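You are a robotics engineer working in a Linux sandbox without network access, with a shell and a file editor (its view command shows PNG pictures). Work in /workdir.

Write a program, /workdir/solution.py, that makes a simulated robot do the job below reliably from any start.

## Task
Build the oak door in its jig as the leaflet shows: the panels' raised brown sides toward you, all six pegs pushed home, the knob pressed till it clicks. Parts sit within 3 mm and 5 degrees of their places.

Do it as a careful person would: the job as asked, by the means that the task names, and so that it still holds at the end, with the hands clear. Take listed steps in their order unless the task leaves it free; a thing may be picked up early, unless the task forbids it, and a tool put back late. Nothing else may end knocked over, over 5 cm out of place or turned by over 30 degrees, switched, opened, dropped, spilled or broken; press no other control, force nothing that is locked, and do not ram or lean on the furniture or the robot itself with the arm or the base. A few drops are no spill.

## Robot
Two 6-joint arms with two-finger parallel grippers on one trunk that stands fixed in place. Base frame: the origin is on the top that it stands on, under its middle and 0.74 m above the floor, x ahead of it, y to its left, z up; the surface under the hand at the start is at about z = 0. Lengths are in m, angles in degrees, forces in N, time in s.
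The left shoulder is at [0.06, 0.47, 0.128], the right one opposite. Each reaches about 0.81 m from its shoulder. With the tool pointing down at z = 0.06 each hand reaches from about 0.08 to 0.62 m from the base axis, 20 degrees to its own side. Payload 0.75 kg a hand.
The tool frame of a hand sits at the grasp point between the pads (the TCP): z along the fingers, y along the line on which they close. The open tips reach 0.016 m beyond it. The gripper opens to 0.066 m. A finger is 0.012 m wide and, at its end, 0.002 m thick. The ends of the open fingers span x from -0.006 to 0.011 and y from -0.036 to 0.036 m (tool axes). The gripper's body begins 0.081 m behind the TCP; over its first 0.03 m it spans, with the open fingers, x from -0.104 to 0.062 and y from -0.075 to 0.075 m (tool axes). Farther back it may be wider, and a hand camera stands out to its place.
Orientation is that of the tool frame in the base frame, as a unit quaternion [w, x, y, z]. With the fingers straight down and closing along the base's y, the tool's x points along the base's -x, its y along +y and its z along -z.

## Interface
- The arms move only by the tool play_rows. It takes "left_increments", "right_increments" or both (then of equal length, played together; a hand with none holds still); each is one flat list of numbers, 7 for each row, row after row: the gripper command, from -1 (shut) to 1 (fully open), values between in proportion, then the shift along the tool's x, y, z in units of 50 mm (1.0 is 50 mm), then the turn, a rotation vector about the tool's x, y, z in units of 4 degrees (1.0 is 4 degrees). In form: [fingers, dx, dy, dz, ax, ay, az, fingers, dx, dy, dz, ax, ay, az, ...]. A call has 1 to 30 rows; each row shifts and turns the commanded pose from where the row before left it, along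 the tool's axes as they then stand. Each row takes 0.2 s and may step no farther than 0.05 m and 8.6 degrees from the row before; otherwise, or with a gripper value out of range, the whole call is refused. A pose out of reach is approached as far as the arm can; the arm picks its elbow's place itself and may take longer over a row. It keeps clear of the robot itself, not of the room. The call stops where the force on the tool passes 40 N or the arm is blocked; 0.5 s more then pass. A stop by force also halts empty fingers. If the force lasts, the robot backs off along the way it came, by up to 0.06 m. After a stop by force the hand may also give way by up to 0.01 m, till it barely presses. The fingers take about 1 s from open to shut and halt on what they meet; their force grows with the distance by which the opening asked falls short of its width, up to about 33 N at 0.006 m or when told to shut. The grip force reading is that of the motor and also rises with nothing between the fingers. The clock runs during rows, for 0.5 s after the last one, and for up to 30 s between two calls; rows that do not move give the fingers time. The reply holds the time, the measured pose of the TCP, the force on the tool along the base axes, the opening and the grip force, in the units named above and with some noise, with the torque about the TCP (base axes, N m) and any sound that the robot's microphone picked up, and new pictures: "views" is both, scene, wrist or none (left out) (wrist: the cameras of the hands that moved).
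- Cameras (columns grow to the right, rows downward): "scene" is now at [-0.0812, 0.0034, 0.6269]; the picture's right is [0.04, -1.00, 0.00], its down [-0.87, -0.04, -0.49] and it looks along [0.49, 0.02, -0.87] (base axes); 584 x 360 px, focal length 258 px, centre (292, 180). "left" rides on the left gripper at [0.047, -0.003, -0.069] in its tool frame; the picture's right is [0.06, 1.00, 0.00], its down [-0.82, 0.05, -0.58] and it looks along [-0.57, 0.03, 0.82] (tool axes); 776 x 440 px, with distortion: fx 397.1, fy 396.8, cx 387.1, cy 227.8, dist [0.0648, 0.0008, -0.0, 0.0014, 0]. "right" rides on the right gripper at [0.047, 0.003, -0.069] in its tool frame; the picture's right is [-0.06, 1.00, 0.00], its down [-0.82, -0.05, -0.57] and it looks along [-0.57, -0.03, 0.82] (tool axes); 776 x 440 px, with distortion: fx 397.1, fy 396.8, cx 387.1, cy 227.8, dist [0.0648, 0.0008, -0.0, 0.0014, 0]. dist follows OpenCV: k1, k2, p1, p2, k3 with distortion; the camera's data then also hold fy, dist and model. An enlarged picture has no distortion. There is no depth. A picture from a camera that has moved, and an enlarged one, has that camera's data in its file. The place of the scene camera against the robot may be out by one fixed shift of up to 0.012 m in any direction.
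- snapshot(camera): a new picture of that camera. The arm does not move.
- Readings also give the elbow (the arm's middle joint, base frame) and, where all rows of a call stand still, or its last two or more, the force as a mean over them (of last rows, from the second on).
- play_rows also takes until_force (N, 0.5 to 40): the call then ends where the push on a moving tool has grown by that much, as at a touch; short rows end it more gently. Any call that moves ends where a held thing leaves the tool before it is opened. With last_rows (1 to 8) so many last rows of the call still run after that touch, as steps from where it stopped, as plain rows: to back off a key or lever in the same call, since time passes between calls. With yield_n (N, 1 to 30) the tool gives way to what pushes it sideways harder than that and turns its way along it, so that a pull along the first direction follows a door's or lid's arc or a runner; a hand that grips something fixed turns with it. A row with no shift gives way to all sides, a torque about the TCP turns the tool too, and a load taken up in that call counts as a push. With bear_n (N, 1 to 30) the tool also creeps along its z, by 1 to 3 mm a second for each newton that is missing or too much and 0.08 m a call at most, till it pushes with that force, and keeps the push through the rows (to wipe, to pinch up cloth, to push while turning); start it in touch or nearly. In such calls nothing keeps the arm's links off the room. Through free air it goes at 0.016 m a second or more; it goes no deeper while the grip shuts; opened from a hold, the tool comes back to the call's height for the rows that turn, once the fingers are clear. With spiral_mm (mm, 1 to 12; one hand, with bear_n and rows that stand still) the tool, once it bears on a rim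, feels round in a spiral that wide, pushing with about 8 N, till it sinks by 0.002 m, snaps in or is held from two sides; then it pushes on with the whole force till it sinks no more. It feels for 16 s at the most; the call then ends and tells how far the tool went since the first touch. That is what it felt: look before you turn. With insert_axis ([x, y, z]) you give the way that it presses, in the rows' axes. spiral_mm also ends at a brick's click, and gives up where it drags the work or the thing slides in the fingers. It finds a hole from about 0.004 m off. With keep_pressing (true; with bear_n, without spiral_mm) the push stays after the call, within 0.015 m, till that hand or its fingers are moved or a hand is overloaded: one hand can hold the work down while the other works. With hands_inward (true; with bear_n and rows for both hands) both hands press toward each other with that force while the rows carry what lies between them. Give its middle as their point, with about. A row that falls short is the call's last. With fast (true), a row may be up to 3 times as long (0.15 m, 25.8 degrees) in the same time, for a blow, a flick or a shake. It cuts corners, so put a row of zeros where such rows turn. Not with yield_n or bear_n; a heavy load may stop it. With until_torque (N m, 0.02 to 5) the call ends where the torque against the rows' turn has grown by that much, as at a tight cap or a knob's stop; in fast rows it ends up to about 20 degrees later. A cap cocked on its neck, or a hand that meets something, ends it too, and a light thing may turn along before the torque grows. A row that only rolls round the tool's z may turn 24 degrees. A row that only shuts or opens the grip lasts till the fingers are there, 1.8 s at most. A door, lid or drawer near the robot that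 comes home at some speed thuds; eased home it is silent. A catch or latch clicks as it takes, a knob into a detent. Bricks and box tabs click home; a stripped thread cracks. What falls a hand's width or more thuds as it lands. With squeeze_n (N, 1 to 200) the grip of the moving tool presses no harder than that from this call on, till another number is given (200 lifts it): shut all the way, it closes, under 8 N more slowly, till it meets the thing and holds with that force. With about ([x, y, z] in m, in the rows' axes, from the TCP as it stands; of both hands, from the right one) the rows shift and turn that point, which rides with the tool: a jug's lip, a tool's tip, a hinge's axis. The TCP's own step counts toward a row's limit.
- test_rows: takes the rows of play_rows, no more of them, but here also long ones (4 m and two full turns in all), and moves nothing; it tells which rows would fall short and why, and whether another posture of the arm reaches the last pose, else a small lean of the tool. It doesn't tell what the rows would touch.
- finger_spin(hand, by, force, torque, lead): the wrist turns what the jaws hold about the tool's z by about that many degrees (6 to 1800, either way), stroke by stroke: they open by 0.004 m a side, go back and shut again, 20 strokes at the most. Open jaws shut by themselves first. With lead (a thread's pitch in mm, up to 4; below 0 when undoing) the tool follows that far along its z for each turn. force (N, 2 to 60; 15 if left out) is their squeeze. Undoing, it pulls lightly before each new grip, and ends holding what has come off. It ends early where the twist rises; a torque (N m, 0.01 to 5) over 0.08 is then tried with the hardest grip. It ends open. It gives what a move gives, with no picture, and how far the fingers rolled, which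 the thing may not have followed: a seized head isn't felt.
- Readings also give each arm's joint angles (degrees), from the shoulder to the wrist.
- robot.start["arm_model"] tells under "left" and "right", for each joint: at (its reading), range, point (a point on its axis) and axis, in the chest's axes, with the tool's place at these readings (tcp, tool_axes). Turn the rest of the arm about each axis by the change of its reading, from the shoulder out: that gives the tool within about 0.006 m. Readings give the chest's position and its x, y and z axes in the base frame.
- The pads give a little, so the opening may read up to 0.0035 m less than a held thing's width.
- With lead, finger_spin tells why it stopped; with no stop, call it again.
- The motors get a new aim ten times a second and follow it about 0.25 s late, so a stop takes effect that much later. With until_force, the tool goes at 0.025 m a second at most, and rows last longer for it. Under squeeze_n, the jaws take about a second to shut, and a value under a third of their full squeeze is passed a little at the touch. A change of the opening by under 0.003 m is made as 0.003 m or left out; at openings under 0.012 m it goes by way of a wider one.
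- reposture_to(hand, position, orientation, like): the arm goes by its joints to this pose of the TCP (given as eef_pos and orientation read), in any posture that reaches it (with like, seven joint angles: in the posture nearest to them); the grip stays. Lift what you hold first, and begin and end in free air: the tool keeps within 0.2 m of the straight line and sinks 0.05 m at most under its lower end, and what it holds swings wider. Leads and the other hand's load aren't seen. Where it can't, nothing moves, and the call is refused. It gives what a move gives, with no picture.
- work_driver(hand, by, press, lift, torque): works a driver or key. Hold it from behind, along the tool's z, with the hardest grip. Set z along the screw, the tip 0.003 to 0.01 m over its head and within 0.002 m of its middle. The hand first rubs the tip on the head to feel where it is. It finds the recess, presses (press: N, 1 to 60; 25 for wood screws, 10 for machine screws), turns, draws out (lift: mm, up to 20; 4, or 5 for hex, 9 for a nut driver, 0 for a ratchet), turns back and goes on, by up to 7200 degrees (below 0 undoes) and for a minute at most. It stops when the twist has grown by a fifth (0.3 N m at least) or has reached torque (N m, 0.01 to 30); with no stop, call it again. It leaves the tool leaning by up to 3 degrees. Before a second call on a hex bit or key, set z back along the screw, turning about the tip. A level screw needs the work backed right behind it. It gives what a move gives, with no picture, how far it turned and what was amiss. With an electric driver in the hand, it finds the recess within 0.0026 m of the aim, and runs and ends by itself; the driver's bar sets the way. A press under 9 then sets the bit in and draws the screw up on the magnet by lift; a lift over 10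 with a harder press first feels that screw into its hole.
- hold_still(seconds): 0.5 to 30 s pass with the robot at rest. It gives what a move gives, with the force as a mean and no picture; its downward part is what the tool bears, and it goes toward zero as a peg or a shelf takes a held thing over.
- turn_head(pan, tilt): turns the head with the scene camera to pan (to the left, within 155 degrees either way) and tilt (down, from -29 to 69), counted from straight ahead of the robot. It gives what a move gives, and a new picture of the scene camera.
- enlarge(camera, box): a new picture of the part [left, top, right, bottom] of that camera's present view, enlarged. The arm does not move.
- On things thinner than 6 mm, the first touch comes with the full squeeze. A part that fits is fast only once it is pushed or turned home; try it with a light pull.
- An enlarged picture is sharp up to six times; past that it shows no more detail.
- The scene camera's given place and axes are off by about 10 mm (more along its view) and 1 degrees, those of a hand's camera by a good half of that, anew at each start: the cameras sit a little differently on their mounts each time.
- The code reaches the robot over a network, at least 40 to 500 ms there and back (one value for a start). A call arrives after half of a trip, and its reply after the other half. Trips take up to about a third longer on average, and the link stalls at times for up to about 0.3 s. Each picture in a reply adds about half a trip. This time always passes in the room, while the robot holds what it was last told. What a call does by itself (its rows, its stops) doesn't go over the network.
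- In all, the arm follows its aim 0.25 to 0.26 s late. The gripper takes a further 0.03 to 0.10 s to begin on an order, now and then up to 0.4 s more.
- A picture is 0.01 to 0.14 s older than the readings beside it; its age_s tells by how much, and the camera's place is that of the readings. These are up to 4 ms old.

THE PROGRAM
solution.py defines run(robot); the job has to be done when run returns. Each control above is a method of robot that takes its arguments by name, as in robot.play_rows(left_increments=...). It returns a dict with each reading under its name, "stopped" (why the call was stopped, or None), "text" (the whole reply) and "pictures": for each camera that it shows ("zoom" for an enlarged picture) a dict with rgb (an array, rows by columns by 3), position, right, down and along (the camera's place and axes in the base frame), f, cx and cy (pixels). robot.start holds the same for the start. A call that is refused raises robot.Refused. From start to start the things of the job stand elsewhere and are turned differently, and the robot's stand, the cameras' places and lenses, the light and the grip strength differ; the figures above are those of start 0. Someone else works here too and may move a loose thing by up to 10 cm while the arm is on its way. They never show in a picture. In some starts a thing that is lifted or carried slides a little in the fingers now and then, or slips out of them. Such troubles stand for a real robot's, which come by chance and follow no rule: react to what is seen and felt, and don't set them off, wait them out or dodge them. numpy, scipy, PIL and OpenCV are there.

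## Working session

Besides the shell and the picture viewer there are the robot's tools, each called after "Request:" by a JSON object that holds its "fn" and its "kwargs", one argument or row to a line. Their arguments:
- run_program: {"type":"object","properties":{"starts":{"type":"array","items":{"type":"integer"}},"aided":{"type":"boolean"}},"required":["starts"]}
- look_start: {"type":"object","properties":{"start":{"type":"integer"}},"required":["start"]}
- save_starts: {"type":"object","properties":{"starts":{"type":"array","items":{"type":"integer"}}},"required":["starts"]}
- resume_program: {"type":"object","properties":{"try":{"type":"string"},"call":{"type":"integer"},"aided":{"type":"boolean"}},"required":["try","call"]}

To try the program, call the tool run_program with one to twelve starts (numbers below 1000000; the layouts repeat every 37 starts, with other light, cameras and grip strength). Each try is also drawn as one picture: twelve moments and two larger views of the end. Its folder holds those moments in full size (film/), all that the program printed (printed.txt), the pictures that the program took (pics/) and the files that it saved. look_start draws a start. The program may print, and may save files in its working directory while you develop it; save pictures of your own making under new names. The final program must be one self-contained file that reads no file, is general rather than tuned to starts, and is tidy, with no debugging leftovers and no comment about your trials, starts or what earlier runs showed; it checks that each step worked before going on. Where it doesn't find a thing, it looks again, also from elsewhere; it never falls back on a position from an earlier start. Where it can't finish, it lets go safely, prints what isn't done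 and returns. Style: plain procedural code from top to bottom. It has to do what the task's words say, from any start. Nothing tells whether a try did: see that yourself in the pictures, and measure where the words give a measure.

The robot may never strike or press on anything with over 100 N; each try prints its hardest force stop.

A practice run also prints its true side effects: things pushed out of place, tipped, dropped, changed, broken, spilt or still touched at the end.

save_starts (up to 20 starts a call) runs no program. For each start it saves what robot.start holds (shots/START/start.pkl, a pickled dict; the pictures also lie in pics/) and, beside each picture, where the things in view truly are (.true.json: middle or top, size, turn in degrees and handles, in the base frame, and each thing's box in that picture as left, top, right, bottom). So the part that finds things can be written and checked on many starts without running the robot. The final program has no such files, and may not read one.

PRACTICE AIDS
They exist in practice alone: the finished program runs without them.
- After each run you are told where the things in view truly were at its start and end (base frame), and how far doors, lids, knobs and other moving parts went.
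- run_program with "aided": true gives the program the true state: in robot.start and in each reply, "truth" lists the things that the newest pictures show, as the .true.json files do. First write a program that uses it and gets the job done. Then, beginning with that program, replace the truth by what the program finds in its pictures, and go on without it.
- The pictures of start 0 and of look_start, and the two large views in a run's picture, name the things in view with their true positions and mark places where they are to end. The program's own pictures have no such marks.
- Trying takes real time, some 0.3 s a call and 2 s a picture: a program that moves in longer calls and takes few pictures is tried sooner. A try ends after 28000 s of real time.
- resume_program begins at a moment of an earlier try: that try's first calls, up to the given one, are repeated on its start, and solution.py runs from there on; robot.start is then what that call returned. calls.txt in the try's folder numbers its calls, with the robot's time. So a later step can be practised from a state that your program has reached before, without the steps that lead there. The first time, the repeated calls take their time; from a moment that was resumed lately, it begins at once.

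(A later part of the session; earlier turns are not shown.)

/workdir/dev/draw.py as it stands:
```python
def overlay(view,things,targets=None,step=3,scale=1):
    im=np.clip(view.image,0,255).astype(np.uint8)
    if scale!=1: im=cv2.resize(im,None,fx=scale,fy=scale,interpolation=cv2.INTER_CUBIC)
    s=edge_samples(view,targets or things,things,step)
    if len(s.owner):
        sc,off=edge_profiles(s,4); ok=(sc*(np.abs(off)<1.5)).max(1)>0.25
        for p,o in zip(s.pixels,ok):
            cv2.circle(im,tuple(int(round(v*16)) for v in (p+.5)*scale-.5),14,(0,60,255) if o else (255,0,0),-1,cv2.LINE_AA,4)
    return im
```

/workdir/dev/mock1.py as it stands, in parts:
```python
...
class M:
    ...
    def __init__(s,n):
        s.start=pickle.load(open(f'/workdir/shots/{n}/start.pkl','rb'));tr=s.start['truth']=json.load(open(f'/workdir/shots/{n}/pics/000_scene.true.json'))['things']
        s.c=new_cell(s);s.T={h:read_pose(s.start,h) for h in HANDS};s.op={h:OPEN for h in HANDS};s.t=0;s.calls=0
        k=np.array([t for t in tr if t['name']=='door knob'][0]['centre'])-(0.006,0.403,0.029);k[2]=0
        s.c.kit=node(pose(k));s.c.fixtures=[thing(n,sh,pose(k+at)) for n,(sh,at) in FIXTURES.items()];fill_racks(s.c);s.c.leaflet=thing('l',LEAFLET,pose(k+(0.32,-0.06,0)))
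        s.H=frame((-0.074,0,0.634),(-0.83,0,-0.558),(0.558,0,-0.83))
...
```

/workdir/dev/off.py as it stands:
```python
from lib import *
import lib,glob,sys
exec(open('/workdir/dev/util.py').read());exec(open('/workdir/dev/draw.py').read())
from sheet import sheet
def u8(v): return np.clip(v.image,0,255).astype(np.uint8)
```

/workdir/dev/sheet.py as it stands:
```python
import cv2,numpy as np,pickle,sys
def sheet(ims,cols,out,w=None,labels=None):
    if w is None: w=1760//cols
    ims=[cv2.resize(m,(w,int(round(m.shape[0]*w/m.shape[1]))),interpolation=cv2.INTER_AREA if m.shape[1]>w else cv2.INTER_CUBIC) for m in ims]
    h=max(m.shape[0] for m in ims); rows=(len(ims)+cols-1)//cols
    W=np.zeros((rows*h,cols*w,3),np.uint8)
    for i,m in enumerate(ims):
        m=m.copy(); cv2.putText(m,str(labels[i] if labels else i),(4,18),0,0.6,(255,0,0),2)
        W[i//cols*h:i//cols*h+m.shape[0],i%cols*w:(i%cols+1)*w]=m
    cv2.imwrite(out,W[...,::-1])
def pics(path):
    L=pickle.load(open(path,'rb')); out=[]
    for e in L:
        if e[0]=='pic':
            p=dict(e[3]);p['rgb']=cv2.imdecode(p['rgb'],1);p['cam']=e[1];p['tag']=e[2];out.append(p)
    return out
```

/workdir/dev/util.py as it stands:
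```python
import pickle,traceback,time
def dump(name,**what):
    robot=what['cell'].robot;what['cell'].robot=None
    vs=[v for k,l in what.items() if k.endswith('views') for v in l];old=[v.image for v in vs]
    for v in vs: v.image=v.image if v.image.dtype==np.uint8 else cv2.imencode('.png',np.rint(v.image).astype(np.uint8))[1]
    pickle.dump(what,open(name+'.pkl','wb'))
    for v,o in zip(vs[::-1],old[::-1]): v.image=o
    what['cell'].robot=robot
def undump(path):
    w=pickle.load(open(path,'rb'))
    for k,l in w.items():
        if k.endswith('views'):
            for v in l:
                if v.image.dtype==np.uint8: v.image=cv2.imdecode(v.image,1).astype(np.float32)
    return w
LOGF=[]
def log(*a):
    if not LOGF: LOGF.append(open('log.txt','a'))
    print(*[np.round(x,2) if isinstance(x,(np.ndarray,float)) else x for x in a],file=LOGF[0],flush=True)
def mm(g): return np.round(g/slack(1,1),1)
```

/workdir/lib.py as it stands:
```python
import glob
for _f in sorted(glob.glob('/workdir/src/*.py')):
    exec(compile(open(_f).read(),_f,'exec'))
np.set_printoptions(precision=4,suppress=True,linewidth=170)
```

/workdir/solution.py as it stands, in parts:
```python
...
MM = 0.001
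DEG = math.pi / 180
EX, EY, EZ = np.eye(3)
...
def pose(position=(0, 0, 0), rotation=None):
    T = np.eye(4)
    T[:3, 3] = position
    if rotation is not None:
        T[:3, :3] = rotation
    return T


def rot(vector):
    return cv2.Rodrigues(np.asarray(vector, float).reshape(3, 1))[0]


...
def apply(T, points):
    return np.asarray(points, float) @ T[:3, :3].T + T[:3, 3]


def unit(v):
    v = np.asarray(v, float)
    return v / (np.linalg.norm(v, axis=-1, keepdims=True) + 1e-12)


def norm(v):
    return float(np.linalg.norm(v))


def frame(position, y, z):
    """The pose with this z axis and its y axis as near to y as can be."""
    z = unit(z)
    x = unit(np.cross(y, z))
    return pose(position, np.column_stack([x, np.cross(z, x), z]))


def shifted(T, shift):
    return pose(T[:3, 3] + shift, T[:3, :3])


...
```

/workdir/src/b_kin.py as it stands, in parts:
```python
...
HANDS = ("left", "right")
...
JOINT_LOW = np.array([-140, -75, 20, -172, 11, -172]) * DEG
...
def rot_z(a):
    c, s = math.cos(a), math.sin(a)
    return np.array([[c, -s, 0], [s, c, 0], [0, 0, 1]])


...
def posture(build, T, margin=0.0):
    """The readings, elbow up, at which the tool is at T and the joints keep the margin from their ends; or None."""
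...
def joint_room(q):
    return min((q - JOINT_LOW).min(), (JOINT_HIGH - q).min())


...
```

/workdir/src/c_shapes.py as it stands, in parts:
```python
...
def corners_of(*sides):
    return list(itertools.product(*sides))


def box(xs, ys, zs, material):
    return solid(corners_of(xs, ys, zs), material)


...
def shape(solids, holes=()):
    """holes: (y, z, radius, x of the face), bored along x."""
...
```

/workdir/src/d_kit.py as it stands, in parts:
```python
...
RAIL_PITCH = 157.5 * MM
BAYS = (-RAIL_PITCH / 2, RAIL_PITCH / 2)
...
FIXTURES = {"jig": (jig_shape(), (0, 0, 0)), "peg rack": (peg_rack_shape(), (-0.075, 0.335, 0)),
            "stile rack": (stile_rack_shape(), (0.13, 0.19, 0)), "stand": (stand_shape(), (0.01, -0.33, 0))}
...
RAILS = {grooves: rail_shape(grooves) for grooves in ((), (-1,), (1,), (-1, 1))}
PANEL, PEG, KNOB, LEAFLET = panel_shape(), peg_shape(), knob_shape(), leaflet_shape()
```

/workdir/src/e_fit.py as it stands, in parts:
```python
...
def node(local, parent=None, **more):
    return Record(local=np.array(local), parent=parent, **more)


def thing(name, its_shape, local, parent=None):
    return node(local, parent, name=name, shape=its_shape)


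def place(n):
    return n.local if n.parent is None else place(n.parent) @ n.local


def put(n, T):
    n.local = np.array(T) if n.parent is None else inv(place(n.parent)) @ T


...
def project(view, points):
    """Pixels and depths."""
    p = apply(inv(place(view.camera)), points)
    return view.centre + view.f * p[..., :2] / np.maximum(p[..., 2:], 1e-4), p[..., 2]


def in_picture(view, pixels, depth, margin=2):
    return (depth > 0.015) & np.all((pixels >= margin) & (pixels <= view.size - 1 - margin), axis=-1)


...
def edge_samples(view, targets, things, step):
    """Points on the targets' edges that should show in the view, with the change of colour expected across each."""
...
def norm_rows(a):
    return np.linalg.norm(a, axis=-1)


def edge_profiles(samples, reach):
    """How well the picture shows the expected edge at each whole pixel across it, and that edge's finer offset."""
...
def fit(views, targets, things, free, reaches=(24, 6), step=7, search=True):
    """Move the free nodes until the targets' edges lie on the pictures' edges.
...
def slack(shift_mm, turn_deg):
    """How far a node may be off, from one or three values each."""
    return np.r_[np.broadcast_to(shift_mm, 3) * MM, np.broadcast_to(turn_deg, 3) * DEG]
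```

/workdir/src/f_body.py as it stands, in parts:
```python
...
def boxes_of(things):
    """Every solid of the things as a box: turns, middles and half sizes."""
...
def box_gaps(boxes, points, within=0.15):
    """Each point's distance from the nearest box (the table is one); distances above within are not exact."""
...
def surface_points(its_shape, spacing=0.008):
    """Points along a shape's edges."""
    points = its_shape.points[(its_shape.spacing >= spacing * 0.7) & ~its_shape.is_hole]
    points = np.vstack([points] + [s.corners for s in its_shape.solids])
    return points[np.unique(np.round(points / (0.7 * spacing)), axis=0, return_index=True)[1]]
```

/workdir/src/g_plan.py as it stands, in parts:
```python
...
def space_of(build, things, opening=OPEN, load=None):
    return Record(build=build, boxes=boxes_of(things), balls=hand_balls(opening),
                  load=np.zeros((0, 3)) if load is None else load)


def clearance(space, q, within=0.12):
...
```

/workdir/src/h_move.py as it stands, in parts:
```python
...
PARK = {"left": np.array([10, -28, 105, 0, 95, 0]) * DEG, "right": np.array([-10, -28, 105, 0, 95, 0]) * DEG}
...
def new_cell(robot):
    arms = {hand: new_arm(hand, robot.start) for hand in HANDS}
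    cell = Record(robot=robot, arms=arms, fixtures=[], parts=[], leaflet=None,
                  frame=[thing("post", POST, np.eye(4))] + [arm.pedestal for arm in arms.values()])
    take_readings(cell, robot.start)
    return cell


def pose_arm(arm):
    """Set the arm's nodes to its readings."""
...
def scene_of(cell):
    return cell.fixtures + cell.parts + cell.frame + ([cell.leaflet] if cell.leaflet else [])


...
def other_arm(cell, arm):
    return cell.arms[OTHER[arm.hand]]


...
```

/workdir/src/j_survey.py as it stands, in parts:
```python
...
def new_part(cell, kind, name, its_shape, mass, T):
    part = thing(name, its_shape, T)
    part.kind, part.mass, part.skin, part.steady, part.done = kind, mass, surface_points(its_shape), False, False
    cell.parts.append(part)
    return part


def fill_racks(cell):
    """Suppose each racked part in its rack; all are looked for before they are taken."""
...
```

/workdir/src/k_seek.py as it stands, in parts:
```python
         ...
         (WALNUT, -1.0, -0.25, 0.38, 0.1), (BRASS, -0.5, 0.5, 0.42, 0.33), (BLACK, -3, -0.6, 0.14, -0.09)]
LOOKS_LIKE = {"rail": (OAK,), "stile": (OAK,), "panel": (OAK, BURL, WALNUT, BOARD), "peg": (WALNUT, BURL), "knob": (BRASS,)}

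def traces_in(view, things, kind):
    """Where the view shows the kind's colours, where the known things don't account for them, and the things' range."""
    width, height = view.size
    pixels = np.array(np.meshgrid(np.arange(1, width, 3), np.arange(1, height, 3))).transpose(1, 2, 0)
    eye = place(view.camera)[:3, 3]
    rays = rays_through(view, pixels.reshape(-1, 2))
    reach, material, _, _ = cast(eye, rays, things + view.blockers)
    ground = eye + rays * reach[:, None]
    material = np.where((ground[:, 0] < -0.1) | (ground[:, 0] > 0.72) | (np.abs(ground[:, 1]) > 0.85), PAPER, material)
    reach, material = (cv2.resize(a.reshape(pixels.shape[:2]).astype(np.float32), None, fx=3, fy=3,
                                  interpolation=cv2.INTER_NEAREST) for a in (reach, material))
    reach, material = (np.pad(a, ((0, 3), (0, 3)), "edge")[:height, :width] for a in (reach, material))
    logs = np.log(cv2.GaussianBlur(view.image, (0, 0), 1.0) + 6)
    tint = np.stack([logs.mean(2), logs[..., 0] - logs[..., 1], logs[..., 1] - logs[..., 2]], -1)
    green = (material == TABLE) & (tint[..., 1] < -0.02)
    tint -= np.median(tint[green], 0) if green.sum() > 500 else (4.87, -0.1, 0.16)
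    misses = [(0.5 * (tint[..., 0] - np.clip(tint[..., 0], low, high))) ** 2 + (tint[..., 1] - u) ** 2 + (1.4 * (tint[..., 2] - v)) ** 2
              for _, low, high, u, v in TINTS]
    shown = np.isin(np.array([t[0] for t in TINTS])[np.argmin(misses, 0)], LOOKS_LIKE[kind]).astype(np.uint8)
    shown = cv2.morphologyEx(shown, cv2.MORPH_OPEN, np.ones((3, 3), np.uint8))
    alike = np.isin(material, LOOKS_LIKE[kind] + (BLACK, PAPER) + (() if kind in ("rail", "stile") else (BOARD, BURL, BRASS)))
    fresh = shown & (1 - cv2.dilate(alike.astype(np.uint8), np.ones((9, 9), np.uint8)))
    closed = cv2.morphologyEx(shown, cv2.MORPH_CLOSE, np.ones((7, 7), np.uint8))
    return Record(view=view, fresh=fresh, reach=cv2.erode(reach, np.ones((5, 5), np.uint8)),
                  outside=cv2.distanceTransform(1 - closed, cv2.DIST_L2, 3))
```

View /workdir/v/a.png

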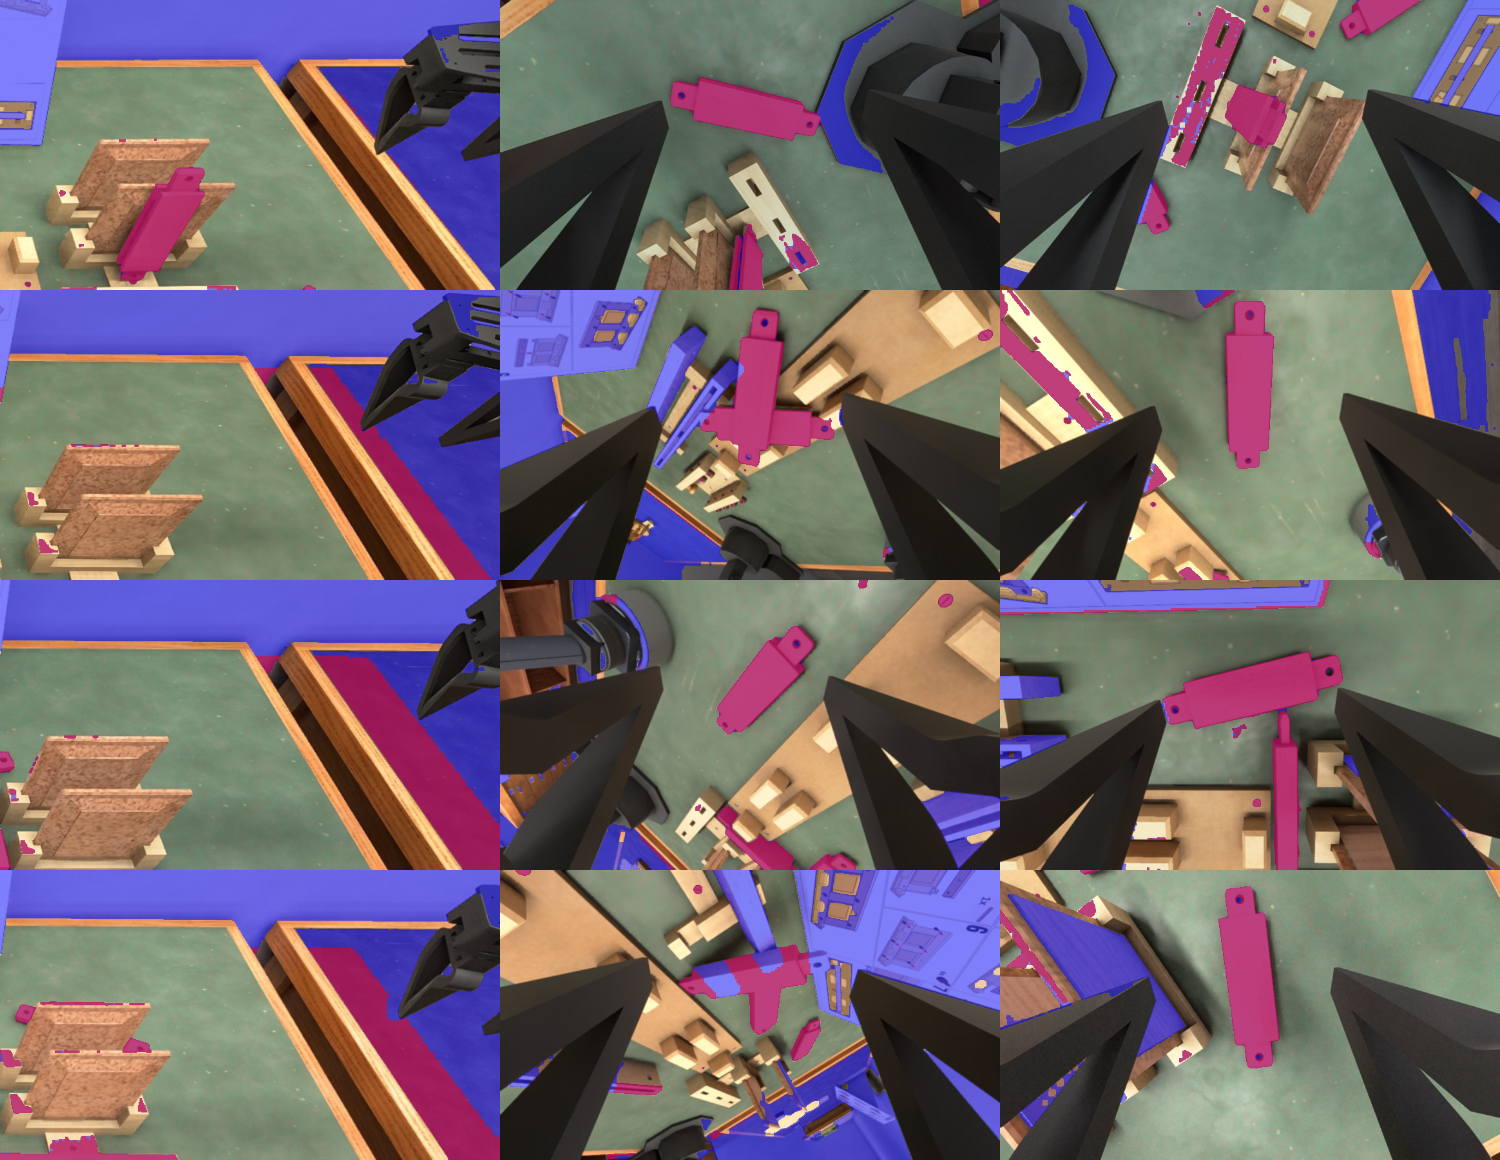

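```bash
cd /workdir && python3 - <<'E'
s=open('src/k_seek.py').read()
s=s.replace("(ground[:, 0] < -0.1) | (ground[:, 0] > 0.72) | (np.abs(ground[:, 1]) > 0.85)","np.any((ground < WORK_LOW - 0.01) | (ground > WORK_HIGH + 0.2 * EZ), axis=1)")
s=s.replace('LOOKS_LIKE = {','WORK_LOW, WORK_HIGH = np.array([-0.06, -0.74, 0.0]), np.array([0.72, 0.74, 0.2])\nLOOKS_LIKE = {')
s+='''

def trace_values(traces, points):
    """For each point: how far the views put it outside the colours, how many show it fresh and how many show it at all."""
    against, fresh, shown = np.zeros((3, len(points)), np.float32)
    open_ones = np.arange(len(points))
    for t in traces:
        p = points[open_ones]
        pixels, depth = project(t.view, p)
        inside = np.flatnonzero(in_picture(t.view, pixels, depth))
        x, y = np.rint(pixels[inside]).astype(int).T
        seen = norm_rows(p[inside] - place(t.view.camera)[:3, 3]) < t.reach[y, x] + 0.006
        k, x, y = open_ones[inside[seen]], x[seen], y[seen]
        against[k] += np.minimum(t.outside[y, x] * depth[inside[seen]] / t.view.f / 0.015, 1) * 0.6
        fresh[k] += t.fresh[y, x]
        shown[k] += 1
        open_ones = open_ones[against[open_ones] < 1]
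    return np.minimum(against, 1), fresh * (against < 1), shown


def grid_points(low, high, step):
    axes = [np.arange(a + step / 2, b, step) for a, b in zip(low, high)]
    return np.stack(np.meshgrid(*axes, indexing="ij"), -1).reshape(-1, 3), np.array([len(a) for a in axes])


def lying_turns(part, random, count):
    """Random turns, half of them with one of the part's axes upright."""
    turns = Rotation.random(count, random_state=random).as_matrix()
    level = np.array([R for R in Rotation.create_group("O").as_matrix() if part.kind != "stile" or abs(R[2, 1]) < 0.5])
    spins = Rotation.from_rotvec(random.uniform(0, 2 * math.pi, (count // 2, 1)) * EZ).as_matrix()
    turns[:count // 2] = spins @ level[random.integers(len(level), size=count // 2)]
    return turns


def likely_poses(part, traces, things, low, high, count):
    """The distinct poses within the box at which the part best keeps inside the colours."""
    size = norm(part.shape.high - part.shape.low)
    step = 0.004 if size > 0.1 else 0.002
    low, high = np.maximum(low - size / 2, WORK_LOW), np.minimum(high + size / 2, WORK_HIGH + 0.1 * EZ * (size > 0.3))
    grid, sides = grid_points(low, high, step)
    against, fresh, _ = trace_values(traces, grid)
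    cost = against + 0.3 * np.exp(-fresh / 1.5)
    near = np.flatnonzero(against < 1)
    for chunk in np.array_split(near, 1 + len(near) // 4000):
        cost[chunk] += np.clip(-box_gaps(boxes_of(things), grid[chunk], 0.004) / 0.006, 0, 1) if len(chunk) else 0
    seeds = grid[(cost < 0.3) & (fresh >= min(2, fresh.max()))]
    if len(seeds) < 10:
        return []
    cost = np.pad(cost.reshape(sides), 1, constant_values=1.3)
    random = np.random.default_rng(3)
    points = surface_points(part.shape, size / 12)
    points = points[random.permutation(len(points))[:70]]
    points = points - np.sign(points) * 0.7 * MM

    def costs(turns, middles):
        at = ((points @ turns.transpose(0, 2, 1) + middles[:, None] - low) / step + 1).astype(int).clip(0, sides + 1)
        return cost[at[..., 0], at[..., 1], at[..., 2]].mean(1)

    turns, middles = lying_turns(part, random, 12000), seeds[random.integers(len(seeds), size=12000)]
    middles[:3000, 2] = -(points @ turns[:3000].transpose(0, 2, 1))[..., 2].min(1) + MM
    best = costs(turns, middles)
    for kept, rounds, shake in ((2000, 8, 0.05), (700, 20, 0.025), (300, 40, 0.012)):
        order = np.argsort(best)[:kept]
        turns, middles, best = turns[order], middles[order], best[order]
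        for _ in range(rounds):
            spin = random.normal(size=(kept, 3)) * shake * np.where(part.shape.high == part.shape.high.max(), 8, 2)
            scale = random.uniform(0.2, 1.2, (kept, 1))
            tried = turns @ Rotation.from_rotvec(spin * scale).as_matrix(), middles + random.normal(size=(kept, 3)) * shake * size * scale
            now = costs(*tried)
            better = now < best
            turns[better], middles[better], best[better] = tried[0][better], tried[1][better], now[better]
    found = []
    for k in np.argsort(best):
        T = pose(middles[k], turns[k])
        if best[k] < 0.45 and len(found) < count and all(apart(part, T, U) > size / 18 for U, _ in found):
            found.append((T, best[k]))
    return found


def apart(part, A, B):
    """How far the corners of the part's box at one pose are from the nearest ones at the other."""
    corners = np.array(corners_of(*zip(part.shape.low, part.shape.high)))
    if part.kind in ("peg", "knob"):
        return norm_rows(apply(A, corners * EX) - apply(B, corners * EX)).max()
    return norm_rows(apply(A, corners)[:, None] - apply(B, corners)).min(1).max()


def best_views(part, things, views, count):
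    seen = [len(edge_samples(v, [part], things, 14).owner) for v in views]
    return [views[k] for k in np.argsort(seen)[::-1][:count] if seen[k] > 2]


def seek(cell, part, views, low, high, traces=None):
    """Put the part where the views best show it within the box. Gives that fit, or None."""
    others = [t for t in scene_of(cell) if t is not part]
    traces = traces or [traces_in(v, others, part.kind) for v in views]
    before, best = place(part), None
    for T, cost in likely_poses(part, traces, others, low, high, 7):
        put(part, T)
        chosen = best_views(part, others + [part], views, 4)
        spread = np.where(part.shape.high == part.shape.high.max(), 10, 3)
        fit(chosen, [part], others + [part], [(part, slack(3, spread))], (14, 8), 9)
        result = fit(chosen, [part], others + [part], [(part, slack(2, spread / 2))], (4,), 6)
        against, fresh, shown = trace_values(traces, apply(place(part), part.skin * 0.9))
        result.pose, result.views, result.fresh = place(part), len(chosen), float((fresh > 0).mean())
        result.merit = result.overall * min(1, result.total / 60) - 2 * against.mean() - max(0, 0.6 - result.fresh)
        if best is None or result.merit > best.merit:
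            best = result
    put(part, before if best is None else best.pose)
    return best


def trace_spots(traces):
    """Places near the table where fresh colour gathers, the largest first, and the points there that no view shows."""
    grid, sides = grid_points(WORK_LOW, WORK_HIGH * (1, 1, 0.3), 0.008)
    against, fresh, shown = trace_values(traces, grid)
    heap = ((against < 0.15) * np.minimum(fresh, 3)).reshape(sides).max(2).astype(np.float32)
    spots = []
    for _ in range(6):
        soft = cv2.GaussianBlur(heap, (0, 0), 2.5)
        i, j = np.unravel_index(soft.argmax(), soft.shape)
        if soft[i, j] > 0.12:
            spots.append(grid.reshape(*sides, 3)[i, j, 1])
        heap[max(0, i - 9):i + 10, max(0, j - 9):j + 10] = 0
    return spots, grid[(shown == 0) & (np.abs(grid[:, 2] - 0.012) < 0.004)]
'''
open('src/k_seek.py','w').write(s)
E
cat > /tmp/c3.py <<'E'
from off import *
import time
for n in map(int,sys.argv[2:]):
    w=undump(glob.glob(f'runs/01*_start{n}/s.pkl')[-1]);cell=w['cell'];W=w['W']
    views=w['head_views'][1:]+w['cal_views']+(w['rail_views'] if sys.argv[1]=='1' else [])
    print(n,[(np.round(apply(W,t['centre'])/MM).tolist(),t['tilt']) for t in w['truth']])
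    for k in range(4):
        t=time.time();traces=[traces_in(v,scene_of(cell),'rail') for v in views];t1=time.time()
        spots,hid=trace_spots(traces);t2=time.time()
        if not spots: print(' none');break
        r=new_part(cell,'rail','rail%d'%k,RAILS[()],0.07,np.eye(4))
        res=seek(cell,r,views,spots[0]-0.04,spots[0]+(0.04,0.04,0.1),traces)
        print(' ',len(spots),np.round(spots[0]/MM),len(hid),res and (np.round(res.pose[:3,3]/MM,1),'tilt %.0f'%(math.acos(abs(res.pose[2,2]))/DEG),'%.2f %d %.2f m%.2f'%(res.overall,res.total,res.fresh,res.merit)),'%.1f %.1f %.1f'%(t1-t,t2-t1,time.time()-t2))
E
./py 500 /tmp/c3.py 1 4 17 22 28
```

```text
4 [([234.0, -544.0, 10.0], 90), ([334.0, -376.0, 95.0], 10), ([467.0, -143.0, 10.0], 90)]
  6 [ 248. -560.   12.] 2971 (array([ 233.6, -544.6,    9.5]), 'tilt 90', '0.89 564 1.00 m0.86') 4.1 0.2 1.4
  6 [ 456. -160.   12.] 3054 (array([ 467.2, -143.3,   10. ]), 'tilt 90', '0.94 654 1.00 m0.93') 4.8 0.2 1.5
  4 [ 328. -376.   12.] 3136 (array([ 333.5, -377. ,   96.1]), 'tilt 10', '0.76 413 1.00 m0.61') 4.7 0.2 1.7
  4 [664. 632.  12.] 3141 (array([607.4, 584.1, 104.5]), 'tilt 58', '0.21 58 0.17 m-0.28') 4.8 0.2 0.9
17 [([360.0, -17.0, 44.0], 63), ([93.0, -260.0, 10.0], 90), ([327.0, 16.0, 42.0], 77)]
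  6 [344.   8.  12.] 3852 (array([359.5, -16.5,  44.3]), 'tilt 63', '0.81 735 1.00 m0.81') 4.2 0.2 1.6
  6 [  96. -256.   12.] 3893 (array([  93.2, -260.7,    9.3]), 'tilt 90', '0.94 811 1.00 m0.93') 4.1 0.2 1.4
  6 [312.   0.  12.] 3971 (array([327.1,  16.3,  42.5]), 'tilt 77', '0.92 526 0.92 m0.90') 4.5 0.2 1.8
  6 [ 0. 56. 12.] 4039 (array([-30.5,  32.2, 104.7]), 'tilt 6', '0.30 66 0.26 m-0.17') 4.3 0.2 0.7
22 [([341.0, -191.0, 23.0], 90), ([180.0, 55.0, 10.0], 90), ([452.0, -157.0, 10.0], 90)]
  6 [ 456. -176.   12.] 3860 (array([ 451.9, -156.1,    9.5]), 'tilt 90', '0.90 563 1.00 m0.90') 4.9 0.2 1.7
  6 [176.  32.  12.] 3938 (array([180.6,  54.7,   9.5]), 'tilt 90', '0.93 699 0.95 m0.65') 5.0 0.2 1.4
  6 [ 328. -192.   12.] 4020 (array([ 340.7, -191. ,   22.9]), 'tilt 90', '0.84 440 0.98 m0.59') 5.0 0.2 1.7
  6 [ 712. -672.   12.] 4055 (array([ 653.6, -644.5,   55.4]), 'tilt 56', '0.19 54 0.41 m-0.06') 5.2 0.2 0.8
28 [([472.0, 44.0, 50.0], 58), ([512.0, -357.0, 10.0], 90), ([473.0, -96.0, 10.0], 90)]
  6 [ 472. -104.   12.] 3609 (array([472.7, -95.6,   9.5]), 'tilt 90', '0.96 746 1.00 m0.94') 4.6 0.2 1.6
  6 [ 512. -352.   12.] 3685 (array([ 511.4, -357.2,    9.2]), 'tilt 90', '0.91 571 1.00 m0.91') 4.8 0.2 1.4
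  6 [192. 176.  12.] 3764 (array([194.2, 180. ,  23. ]), 'tilt 90', '0.45 371 1.00 m0.42') 4.9 0.2 1.6
  6 [464.  40.  12.] 3800 (array([472.2,  44.3,  50.2]), 'tilt 58', '0.86 604 0.86 m0.86') 5.0 0.2 1.9
```

```bash
cd /workdir; ./py 500 /tmp/c3.py 0 4 17 22 28 | cut -c1-150
```

```text
4 [([234.0, -544.0, 10.0], 90), ([334.0, -376.0, 95.0], 10), ([467.0, -143.0, 10.0], 90)]
  6 [ 472. -128.   12.] 4068 (array([ 467.6, -143.7,   10. ]), 'tilt 90', '0.93 373 1.00 m0.93') 3.0 0.1 1.2
  6 [ 328. -376.   12.] 4152 (array([ 333.6, -377.2,   95.8]), 'tilt 10', '0.78 378 1.00 m0.69') 3.0 0.1 1.6
  6 [ 216. -520.   12.] 4163 (array([ 222.3, -507.8,   34.2]), 'tilt 87', '0.42 85 0.91 m0.40') 3.1 0.1 0.9
  6 [ 208. -536.   12.] 4243 None 3.1 0.1 0.3
17 [([360.0, -17.0, 44.0], 63), ([93.0, -260.0, 10.0], 90), ([327.0, 16.0, 42.0], 77)]
  6 [344.   8.  12.] 4111 (array([326.9,  16.3,  42.9]), 'tilt 77', '0.81 537 0.96 m0.81') 2.9 0.1 1.2
  6 [ 104. -240.   12.] 4168 (array([  93.2, -260.4,    9.7]), 'tilt 90', '0.92 574 1.00 m0.92') 2.8 0.1 1.1
  6 [384. -32.  12.] 4252 (array([359.5, -16.3,  44.4]), 'tilt 63', '0.81 444 0.84 m0.80') 3.0 0.1 1.3
  6 [ 224. -256.   12.] 4337 None 2.8 0.1 0.3
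22 [([341.0, -191.0, 23.0], 90), ([180.0, 55.0, 10.0], 90), ([452.0, -157.0, 10.0], 90)]
  6 [ 448. -184.   12.] 4327 (array([ 452.2, -156. ,    9.6]), 'tilt 90', '0.87 398 1.00 m0.87') 2.8 0.1 1.0
  6 [176.  32.  12.] 4408 (array([180.6,  54.6,   9.3]), 'tilt 90', '0.91 436 1.00 m0.74') 2.6 0.1 1.1
  6 [ 368. -192.   12.] 4491 (array([ 340.5, -191. ,   22.8]), 'tilt 90', '0.84 292 0.98 m0.75') 2.6 0.1 1.1
  6 [ 712. -672.   12.] 4547 (array([ 646.2, -632.5,   64.7]), 'tilt 59', '0.21 48 0.39 m-0.05') 2.6 0.1 0.6
28 [([472.0, 44.0, 50.0], 58), ([512.0, -357.0, 10.0], 90), ([473.0, -96.0, 10.0], 90)]
  6 [472. -56.  12.] 4340 (array([472.3, -95.7,  10. ]), 'tilt 90', '0.89 328 1.00 m0.89') 2.3 0.1 1.0
  6 [ 512. -360.   12.] 4425 (array([ 511.5, -357.5,    9.7]), 'tilt 90', '0.91 442 1.00 m0.91') 2.8 0.1 1.1
  6 [192. 176.  12.] 4528 (array([194.4, 179.6,  22.9]), 'tilt 90', '0.43 362 1.00 m0.42') 2.9 0.1 1.1
  6 [ 264. -312.   12.] 4562 (array([ 199. , -258.8,  163.1]), 'tilt 72', '0.47 256 0.82 m0.23') 2.9 0.1 1.1
```

```bash
cd /workdir && cat >> src/k_seek.py <<'E'


def groove_signs(cell, rail, views):
    """For each narrow side of the rail: how many samples of a groove's edges should show, and how many do."""
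    trial = thing(rail.name, RAILS[-1, 1], place(rail))
    things = [t for t in scene_of(cell) if t is not rail] + [trial]
    counts = np.zeros((2, 2))
    for view in views:
        samples = edge_samples(view, [trial], things, 4)
        if not len(samples.owner):
            continue
        own = trial.shape.points[samples.index]
        mirrored = project(view, apply(place(trial), own * (-1, 1, 1)))[0]
        wide = np.abs(((mirrored - samples.pixels) * samples.across).sum(1)) > 4.5
        lips = (np.abs(np.abs(own[:, 0]) - 3.8 * MM) < 1e-5) & (np.abs(own[:, 1]) > 22 * MM) & (np.abs(own[:, 2]) < 58 * MM) & wide
        samples.faint[:] = True
        score, offset = edge_profiles(samples, 4)
        support = (score * (np.abs(offset) < 1.6)).max(1) > 0.15
        for i, side in enumerate((-1, 1)):
            k = lips & (own[:, 1] * side > 0)
            counts[i] += k.sum(), support[k].sum()
    return counts
E
cat > /tmp/c4.py <<'E'
from off import *
import time
for n in (4,17,22,28):
    w=undump(glob.glob(f'runs/01*_start{n}/s.pkl')[-1]);cell=w['cell'];W=w['W']
    views=w['head_views'][1:]+w['cal_views']+w['rail_views']
    traces=[traces_in(v,scene_of(cell),'rail') for v in views]
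    for k,t in enumerate(w['truth']):
        r=new_part(cell,'rail','rail%d'%k,RAILS[()],0.07,np.eye(4));c=apply(W,t['centre'])
        best=None
        for T,_ in likely_poses(r,traces,scene_of(cell)[:-2],c-.01,c+.01,7):
            if best is None or norm(T[:3,3]-c)<norm(best[:3,3]-c): best=T
        put(r,best);cell.rails.append(r)
        fit(best_views(r,scene_of(cell),views,4),[r],scene_of(cell),[(r,slack(3,(3,3,10)))],(14,8,4))
    for r,t in zip(cell.rails,w['truth']):
        print(n,t['name'][:6],np.round(norm(place(r)[:3,3]-apply(W,t['centre']))/MM,1),*[' '.join('%d/%d'%(b,a) for a,b in groove_signs(cell,r,vs))+'  |' for vs in (w['head_views'][1:],w['cal_views'],w['rail_views'])])
E
./py 500 /tmp/c4.py
```

```text
4 end ra 0.9 0/0 0/0  | 0/0 0/0  | 0/0 63/101  |
4 double 0.6 27/30 0/0  | 28/29 128/129  | 32/34 41/42  |
4 end ra 0.3 0/0 0/0  | 0/0 37/119  | 0/0 0/0  |
17 end ra 0.7 0/0 0/0  | 34/34 1/2  | 58/58 0/0  |
17 double 0.8 0/0 0/0  | 0/0 53/54  | 0/1 58/58  |
17 end ra 0.6 1/30 0/0  | 6/138 3/4  | 0/0 0/0  |
22 end ra 0.4 0/34 0/0  | 0/149 0/0  | 2/297 0/0  |
22 double 0.4 0/0 0/0  | 42/43 0/0  | 91/96 1/1  |
22 end ra 1.0 0/0 0/0  | 6/71 0/0  | 0/1 0/0  |
28 end ra 0.3 0/0 0/0  | 0/0 1/1  | 15/87 147/147  |
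28 double 1.1 0/0 0/0  | 0/0 0/0  | 58/58 33/42  |
28 end ra 0.5 0/0 0/0  | 0/0 22/145  | 73/73 7/30  |
```

```bash
cd /workdir && cat > src/l_grip.py <<'E'


# ---------------------------------------------------------------- choosing grips
# A grip is a pose of the tool in a part's axes. A seat is where a part is to go, and the straight way into it.

TIP = np.array([3.4, 0, 16.5]) * MM
HALF_TURNS = [pose(rotation=rot(axis * math.pi)) for axis in (EX, EY, EZ)]
ROLLS = [pose(rotation=rot(EX * angle * DEG)) for angle in range(0, 360, 15)]


def grips_at(middle, closing, angles, beyond, width, opening, worth=0.0):
    """Grips that close along that axis on the middle (mm), with the tips beyond it; angle 0 points down the part's z."""
    zero = -EZ if closing != 2 else EY
    grips = []
    for angle in angles:
        along = rot(np.eye(3)[closing] * angle * DEG) @ zero
        for sign in (1, -1):
            G = frame((0, 0, 0), sign * np.eye(3)[closing], along)
            G[:3, 3] = np.array(middle) * MM + beyond * MM * along - G[:3, :3] @ TIP
            grips.append(Record(pose=G, closing=closing, middle=np.array(middle) * MM, width=width * MM, opening=opening * MM,
                                worth=worth))
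    return grips


def grips_of(kind):
    round_about, grips = range(0, 360, 15), []
    if kind == "rail":
        for z in (-45, -30, -15, 0, 15, 30, 45):
            for angles, beyond in (((75, 90, 105, 255, 270, 285), 6), ((45, 60, 120, 135, 225, 240, 300, 315), 4.6)):
                grips += grips_at((0, 0, z), 1, angles, beyond, 45, 66, -abs(z) / 100)
            grips += grips_at((0, 0, z), 1, (15, 30, 150, 165, 195, 210, 330, 345), 8, 45, 66, -0.3 - abs(z) / 100)
            grips += grips_at((0, 0, z), 0, round_about, 8, 19, 40, -abs(z) / 100)
    if kind == "stile":
        for y in (-60, -45, -30, -15, 0, 15, 30, 45, 60):
            grips += grips_at((0, y, 5), 0, range(-50, 51, 10), 7, 19, 40, -(y / 35) ** 2)
            grips += grips_at((0, y, 0), 2, (45, 60, 90, 120, 135, 225, 240, 270, 300, 315), 5, 45, 66, -1 - (y / 35) ** 2)
    if kind == "panel":
        for y in (-27, -14, 0, 14, 27):
            grips += grips_at((-1.5, y, 35), 0, range(-80, 81, 8), 6, 14, 36, -abs(y) / 60)
    if kind == "peg":
        grips += grips_at((-10, 0, 0), 1, range(15, -91, -8), 3.5, 15, 30)
    if kind == "knob":
        grips += grips_at((-19, 0, 0), 1, range(15, -91, -8), 4.5, 25.4, 42)
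    return grips


GRIPS = {kind: grips_of(kind) for kind in ("rail", "stile", "panel", "peg", "knob")}


def likenesses(part):
    """The turns of a part, in its own axes, that its grips don't cover and that leave it looking the same."""
    return ROLLS if part.kind in ("peg", "knob") else [np.eye(4)]


def seat_of(poses, axis, depth, name, worth=0.0):
    """depth: how far the part goes along the axis from where it first meets others."""
    return Record(poses=poses, axis=np.array(axis, float), depth=depth, name=name, worth=worth)


def ease(arm, q):
    """0 where the arm moves freely at this posture, and less toward its joints' ends, its full stretch and a straight wrist."""
    return -(max(0, 1 - joint_room(q) / (20 * DEG)) ** 2 + max(0, 1 - (q[2] - JOINT_LOW[2]) / (25 * DEG)) ** 2
             + max(0, 1 - (q[4] - JOINT_LOW[4]) / (25 * DEG)) ** 2)


def stations(arm, poses):
    """The joint sets at these tool poses, if straight ways lead from each to the next."""
    sets = []
    for T in poses:
        q = posture(arm.build, T, 3 * DEG)
        if q is None or (sets and np.abs(q - sets[-1]).max() > 70 * DEG):
            return None
        sets.append(q)
    return sets


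def backed(T, by):
    return T @ pose((0, 0, -by))


def stand_off(part):
    return 0.06 if part.kind == "panel" else 0.045


def way_out(cell, part):
    """The shift that takes the part clear of what it lies on or in."""
    T = place(part)
    boxes = boxes_of([t for t in scene_of(cell) if t is not part])
    points = apply(T, part.skin)
    if part.kind in ("peg", "knob") and T[2, 3] > 0.02 and abs(T[2, 0]) < 0.3:
        return -T[:3, 0] * (part.shape.high[0] + 0.006)
    best = None
    sides = [np.zeros(3)] + [rot_z(a * DEG) @ EX * lean for lean in (0.35, 0.9) for a in range(0, 360, 45)]
    for side in sides:
        heights = np.array([2, 5, 9, 14, 20, 27, 35, 45, 56]) * MM
        gaps = np.array([box_gaps(boxes, points + unit(EZ + side) * h, 0.02) for h in heights])
        sunk = (np.minimum(box_gaps(boxes, points, 0.02), 0) - gaps).max()
        clear = np.flatnonzero((gaps.min(1) > 0.008) & (heights > 0.025))
        k = clear[0] if len(clear) else -1
        merit = -max(sunk, 0.3 * MM) / MM - 0.3 * norm(side) + min(gaps[k].min(), 0.008) / 0.008
        if best is None or merit > best[0]:
            best = merit, unit(EZ + side) * heights[k]
    return best[1]


def hand_spaces(cell, arm, part, at, spare):
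    """For each opening that the part's grips use: the space with the part at that pose."""
    things = [t for t in scene_of(cell) + other_arm(cell, arm).parts if t is not part] + [thing(part.name, part.shape, at)]
    return {g.opening: space_of(arm.build, things, min(g.opening, g.width + spare))
            for g in {g.opening: g for g in GRIPS[part.kind]}.values()}


def approach_merit(arm, space, T, back, shift):
    """How good it is to come straight to the tool pose from behind, and to move from it by the shift; or None."""
    sets = stations(arm, [backed(T, back), T, shifted(T, shift)])
    if sets is None:
        return None
    room = clearance(space, sets[1], 0.07)
    if room < 1.2 * MM or min(clearance(space, q, 0.07) for q in (sets[0], (sets[0] + sets[1]) / 2)) < 1.5 * MM:
        return None
    return min(room, 0.005) / 0.008 + min(ease(arm, q) for q in sets)


def takings(cell, arm, part, at, shift, grips):
    """For each of the grips (by index) that can take the part from the pose: its merit and the part's pose to use."""
    spaces, found = hand_spaces(cell, arm, part, at, 1.0), {}
    for k in grips:
        g = GRIPS[part.kind][k]
        for S in likenesses(part):
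            T = at @ S @ g.pose
            merit = approach_merit(arm, spaces[g.opening], T, stand_off(part), shift) if T[2, 2] < 0.3 else None
            if merit is not None:
                merit += g.worth - 0.8 * abs(T[2, 1])
                if k not in found or merit > found[k].merit:
                    found[k] = Record(merit=merit, likeness=S)
    return found


def puttings(cell, arm, part, seats, grips):
    """For each of the grips (by index) that can put the part into a seat: its merit, that seat and the part's pose."""
    found = {}
    for seat in seats:
        for P in seat.poses:
            spaces = hand_spaces(cell, arm, part, P, 0.01)
            for k in grips:
                g = GRIPS[part.kind][k]
                for S in likenesses(part):
                    T = P @ S @ g.pose
                    shift = -seat.axis * (seat.depth + 0.012)
                    merit = approach_merit(arm, spaces[g.opening], T, stand_off(part) * 0.7, shift) if T[2, 2] < 0.3 else None
                    if merit is not None:
                        merit += seat.worth + g.worth + seat_worth(part, seat, P @ S, T)
                        if k not in found or merit > found[k].merit:
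                            found[k] = Record(merit=merit, seat=seat, pose=P @ S)
    return found


def seat_worth(part, seat, P, T):
    """A rail is best held low and with the camera above the fingers, so that it sees the tenon go in."""
    if part.kind == "rail" and seat.name != "table":
        return -(apply(T, TIP)[2] - P[2, 3]) / 0.04 + T[2, 0]
    return 0.0


def direct_plans(cell, part, seats):
    """For each arm: the grips that take the part from where it is, and those that put it into a seat."""
    every, shift = range(len(GRIPS[part.kind])), way_out(cell, part)
    takes = {hand: takings(cell, arm, part, place(part), shift, every) for hand, arm in cell.arms.items()}
    puts = {hand: puttings(cell, arm, part, seats, every) for hand, arm in cell.arms.items()}
    return takes, puts


def best_pair(takes, puts):
    """The best of the grips that are in both: its merit and index."""
    return max([(take.merit + puts[k].merit, k) for k, take in takes.items() if k in puts], default=(-np.inf, None))
E
cat > /tmp/p1.py <<'E'
from off import *
import json,time,pickle
def world(n):
    st=pickle.load(open(f'/workdir/shots/{n}/start.pkl','rb'));tr=json.load(open(f'/workdir/shots/{n}/pics/000_scene.true.json'))['things']
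    c=new_cell(Record(start=st));return c,tr
c,tr=world(24)
def setup(sx,sy):
    c.kit=node(pose((0.3+sx,-0.02+sy,0)));c.fixtures=[thing(n,sh,pose(at),c.kit) for n,(sh,at) in FIXTURES.items()];c.parts=[];fill_racks(c);c.leaflet=thing('l',LEAFLET,c.kit.local@pose((0.32,-0.06,0)))
    for a in c.arms.values(): a.q=PARK[a.hand];pose_arm(a)
def test(part,seats):
    takes,puts=direct_plans(c,part,seats);out=[]
    for h in HANDS:
        m,k=best_pair(takes[h],puts[h])
        out.append('%s%s'%(h[0],'%.1f'%m if k is not None else '(%d,%d)'%(len(takes[h]),len(puts[h]))))
    put(part,seats[0].poses[0]);return ' '.join(out)
for sx in (0,.05):
  for sy in (-.15,-.05,0.05,.1,.15):
    setup(sx,sy);K=c.kit.local;t=time.time();o=[]
    o.append(test(c.lower,[seat_of([K@pose((0,0,.0345))],-EZ,.032,'jig')]))
    for y in (-1,0,1): new_part(c,'rail','r',RAILS[()],.07,K@pose((0,y*RAIL_PITCH,.1195)))
    for p,y in zip(c.panels,BAYS[::-1]): o.append(test(p,[seat_of([K@pose((0,y,.1195))],-EZ,.161,'bay')]))
    o.append(test(c.upper,[seat_of([K@pose((0,0,.2045))],-EZ,.028,'top')]))
    for p,(y,z) in zip(c.pegs,corners_of((-.1575,0,.1575),(.04,.199))):
        if z<.1 or y<0: o.append(test(p,[seat_of([K@pose((-.0095,y,z))],EX,.024,'hole')]))
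    print(sx,sy,'%.0fs'%(time.time()-t),' | '.join(o))
E
./py 580 /tmp/p1.py
```

```text
0 -0.15 3s l0.8 r1.2 | l(0,2) r1.2 | l(0,0) r1.2 | l-4.6 r1.2 | l(15,0) r0.8 | l(14,0) r0.8 | l0.8 r0.4 | l1.0 r0.9
0 -0.05 3s l1.2 r0.7 | l(0,12) r1.2 | l(0,0) r1.2 | l1.2 r(0,78) | l(15,0) r0.3 | l1.1 r0.2 | l0.9 r(0,9) | l1.0 r0.1
0 0.05 3s l1.2 r(0,47) | l(0,32) r-0.3 | l(0,0) r1.2 | l1.2 r(0,39) | l0.7 r(0,9) | l0.6 r(0,21) | l0.3 r(0,8) | l0.9 r(0,7)
0 0.1 3s l1.2 r(0,33) | l(0,39) r(124,0) | l(0,4) r1.2 | l1.2 r(0,17) | l0.5 r(0,9) | l0.4 r(0,21) | l(1,9) r(0,8) | l0.6 r(0,0)
0 0.15 3s l1.2 r(0,19) | l(0,45) r(124,0) | l(0,13) r0.5 | l1.2 r(0,6) | l(7,8) r(0,9) | l0.2 r(0,19) | l(0,9) r(0,8) | l0.3 r(0,0)
0.05 -0.15 3s l-0.1 r1.2 | l(0,0) r1.2 | l(0,0) r1.2 | l-5.4 r-0.3 | l(15,0) r0.8 | l(14,0) r0.7 | l0.7 r0.4 | l1.0 r0.9
0.05 -0.05 3s l1.2 r-0.8 | l(0,8) r0.7 | l(0,0) r1.2 | l0.8 r(0,68) | l(15,0) r0.4 | l1.0 r-0.0 | l0.9 r(0,9) | l1.0 r-0.2
0.05 0.05 3s l1.2 r(0,39) | l(0,25) r(124,0) | l(0,0) r1.2 | l1.2 r(0,25) | l0.7 r(0,9) | l0.6 r(0,21) | l0.3 r(0,9) | l1.0 r(0,6)
0.05 0.1 3s l1.2 r(0,27) | l(0,33) r(124,0) | l(0,1) r1.0 | l1.2 r(0,9) | l0.5 r(0,9) | l0.4 r(0,21) | l(5,9) r(0,9) | l0.8 r(0,0)
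0.05 0.15 3s l1.2 r(0,13) | l(0,40) r(123,0) | l(0,6) r0.3 | l1.2 r(0,2) | l0.3 r(0,9) | l0.3 r(0,21) | l(3,9) r(0,9) | l0.6 r(0,0)
```

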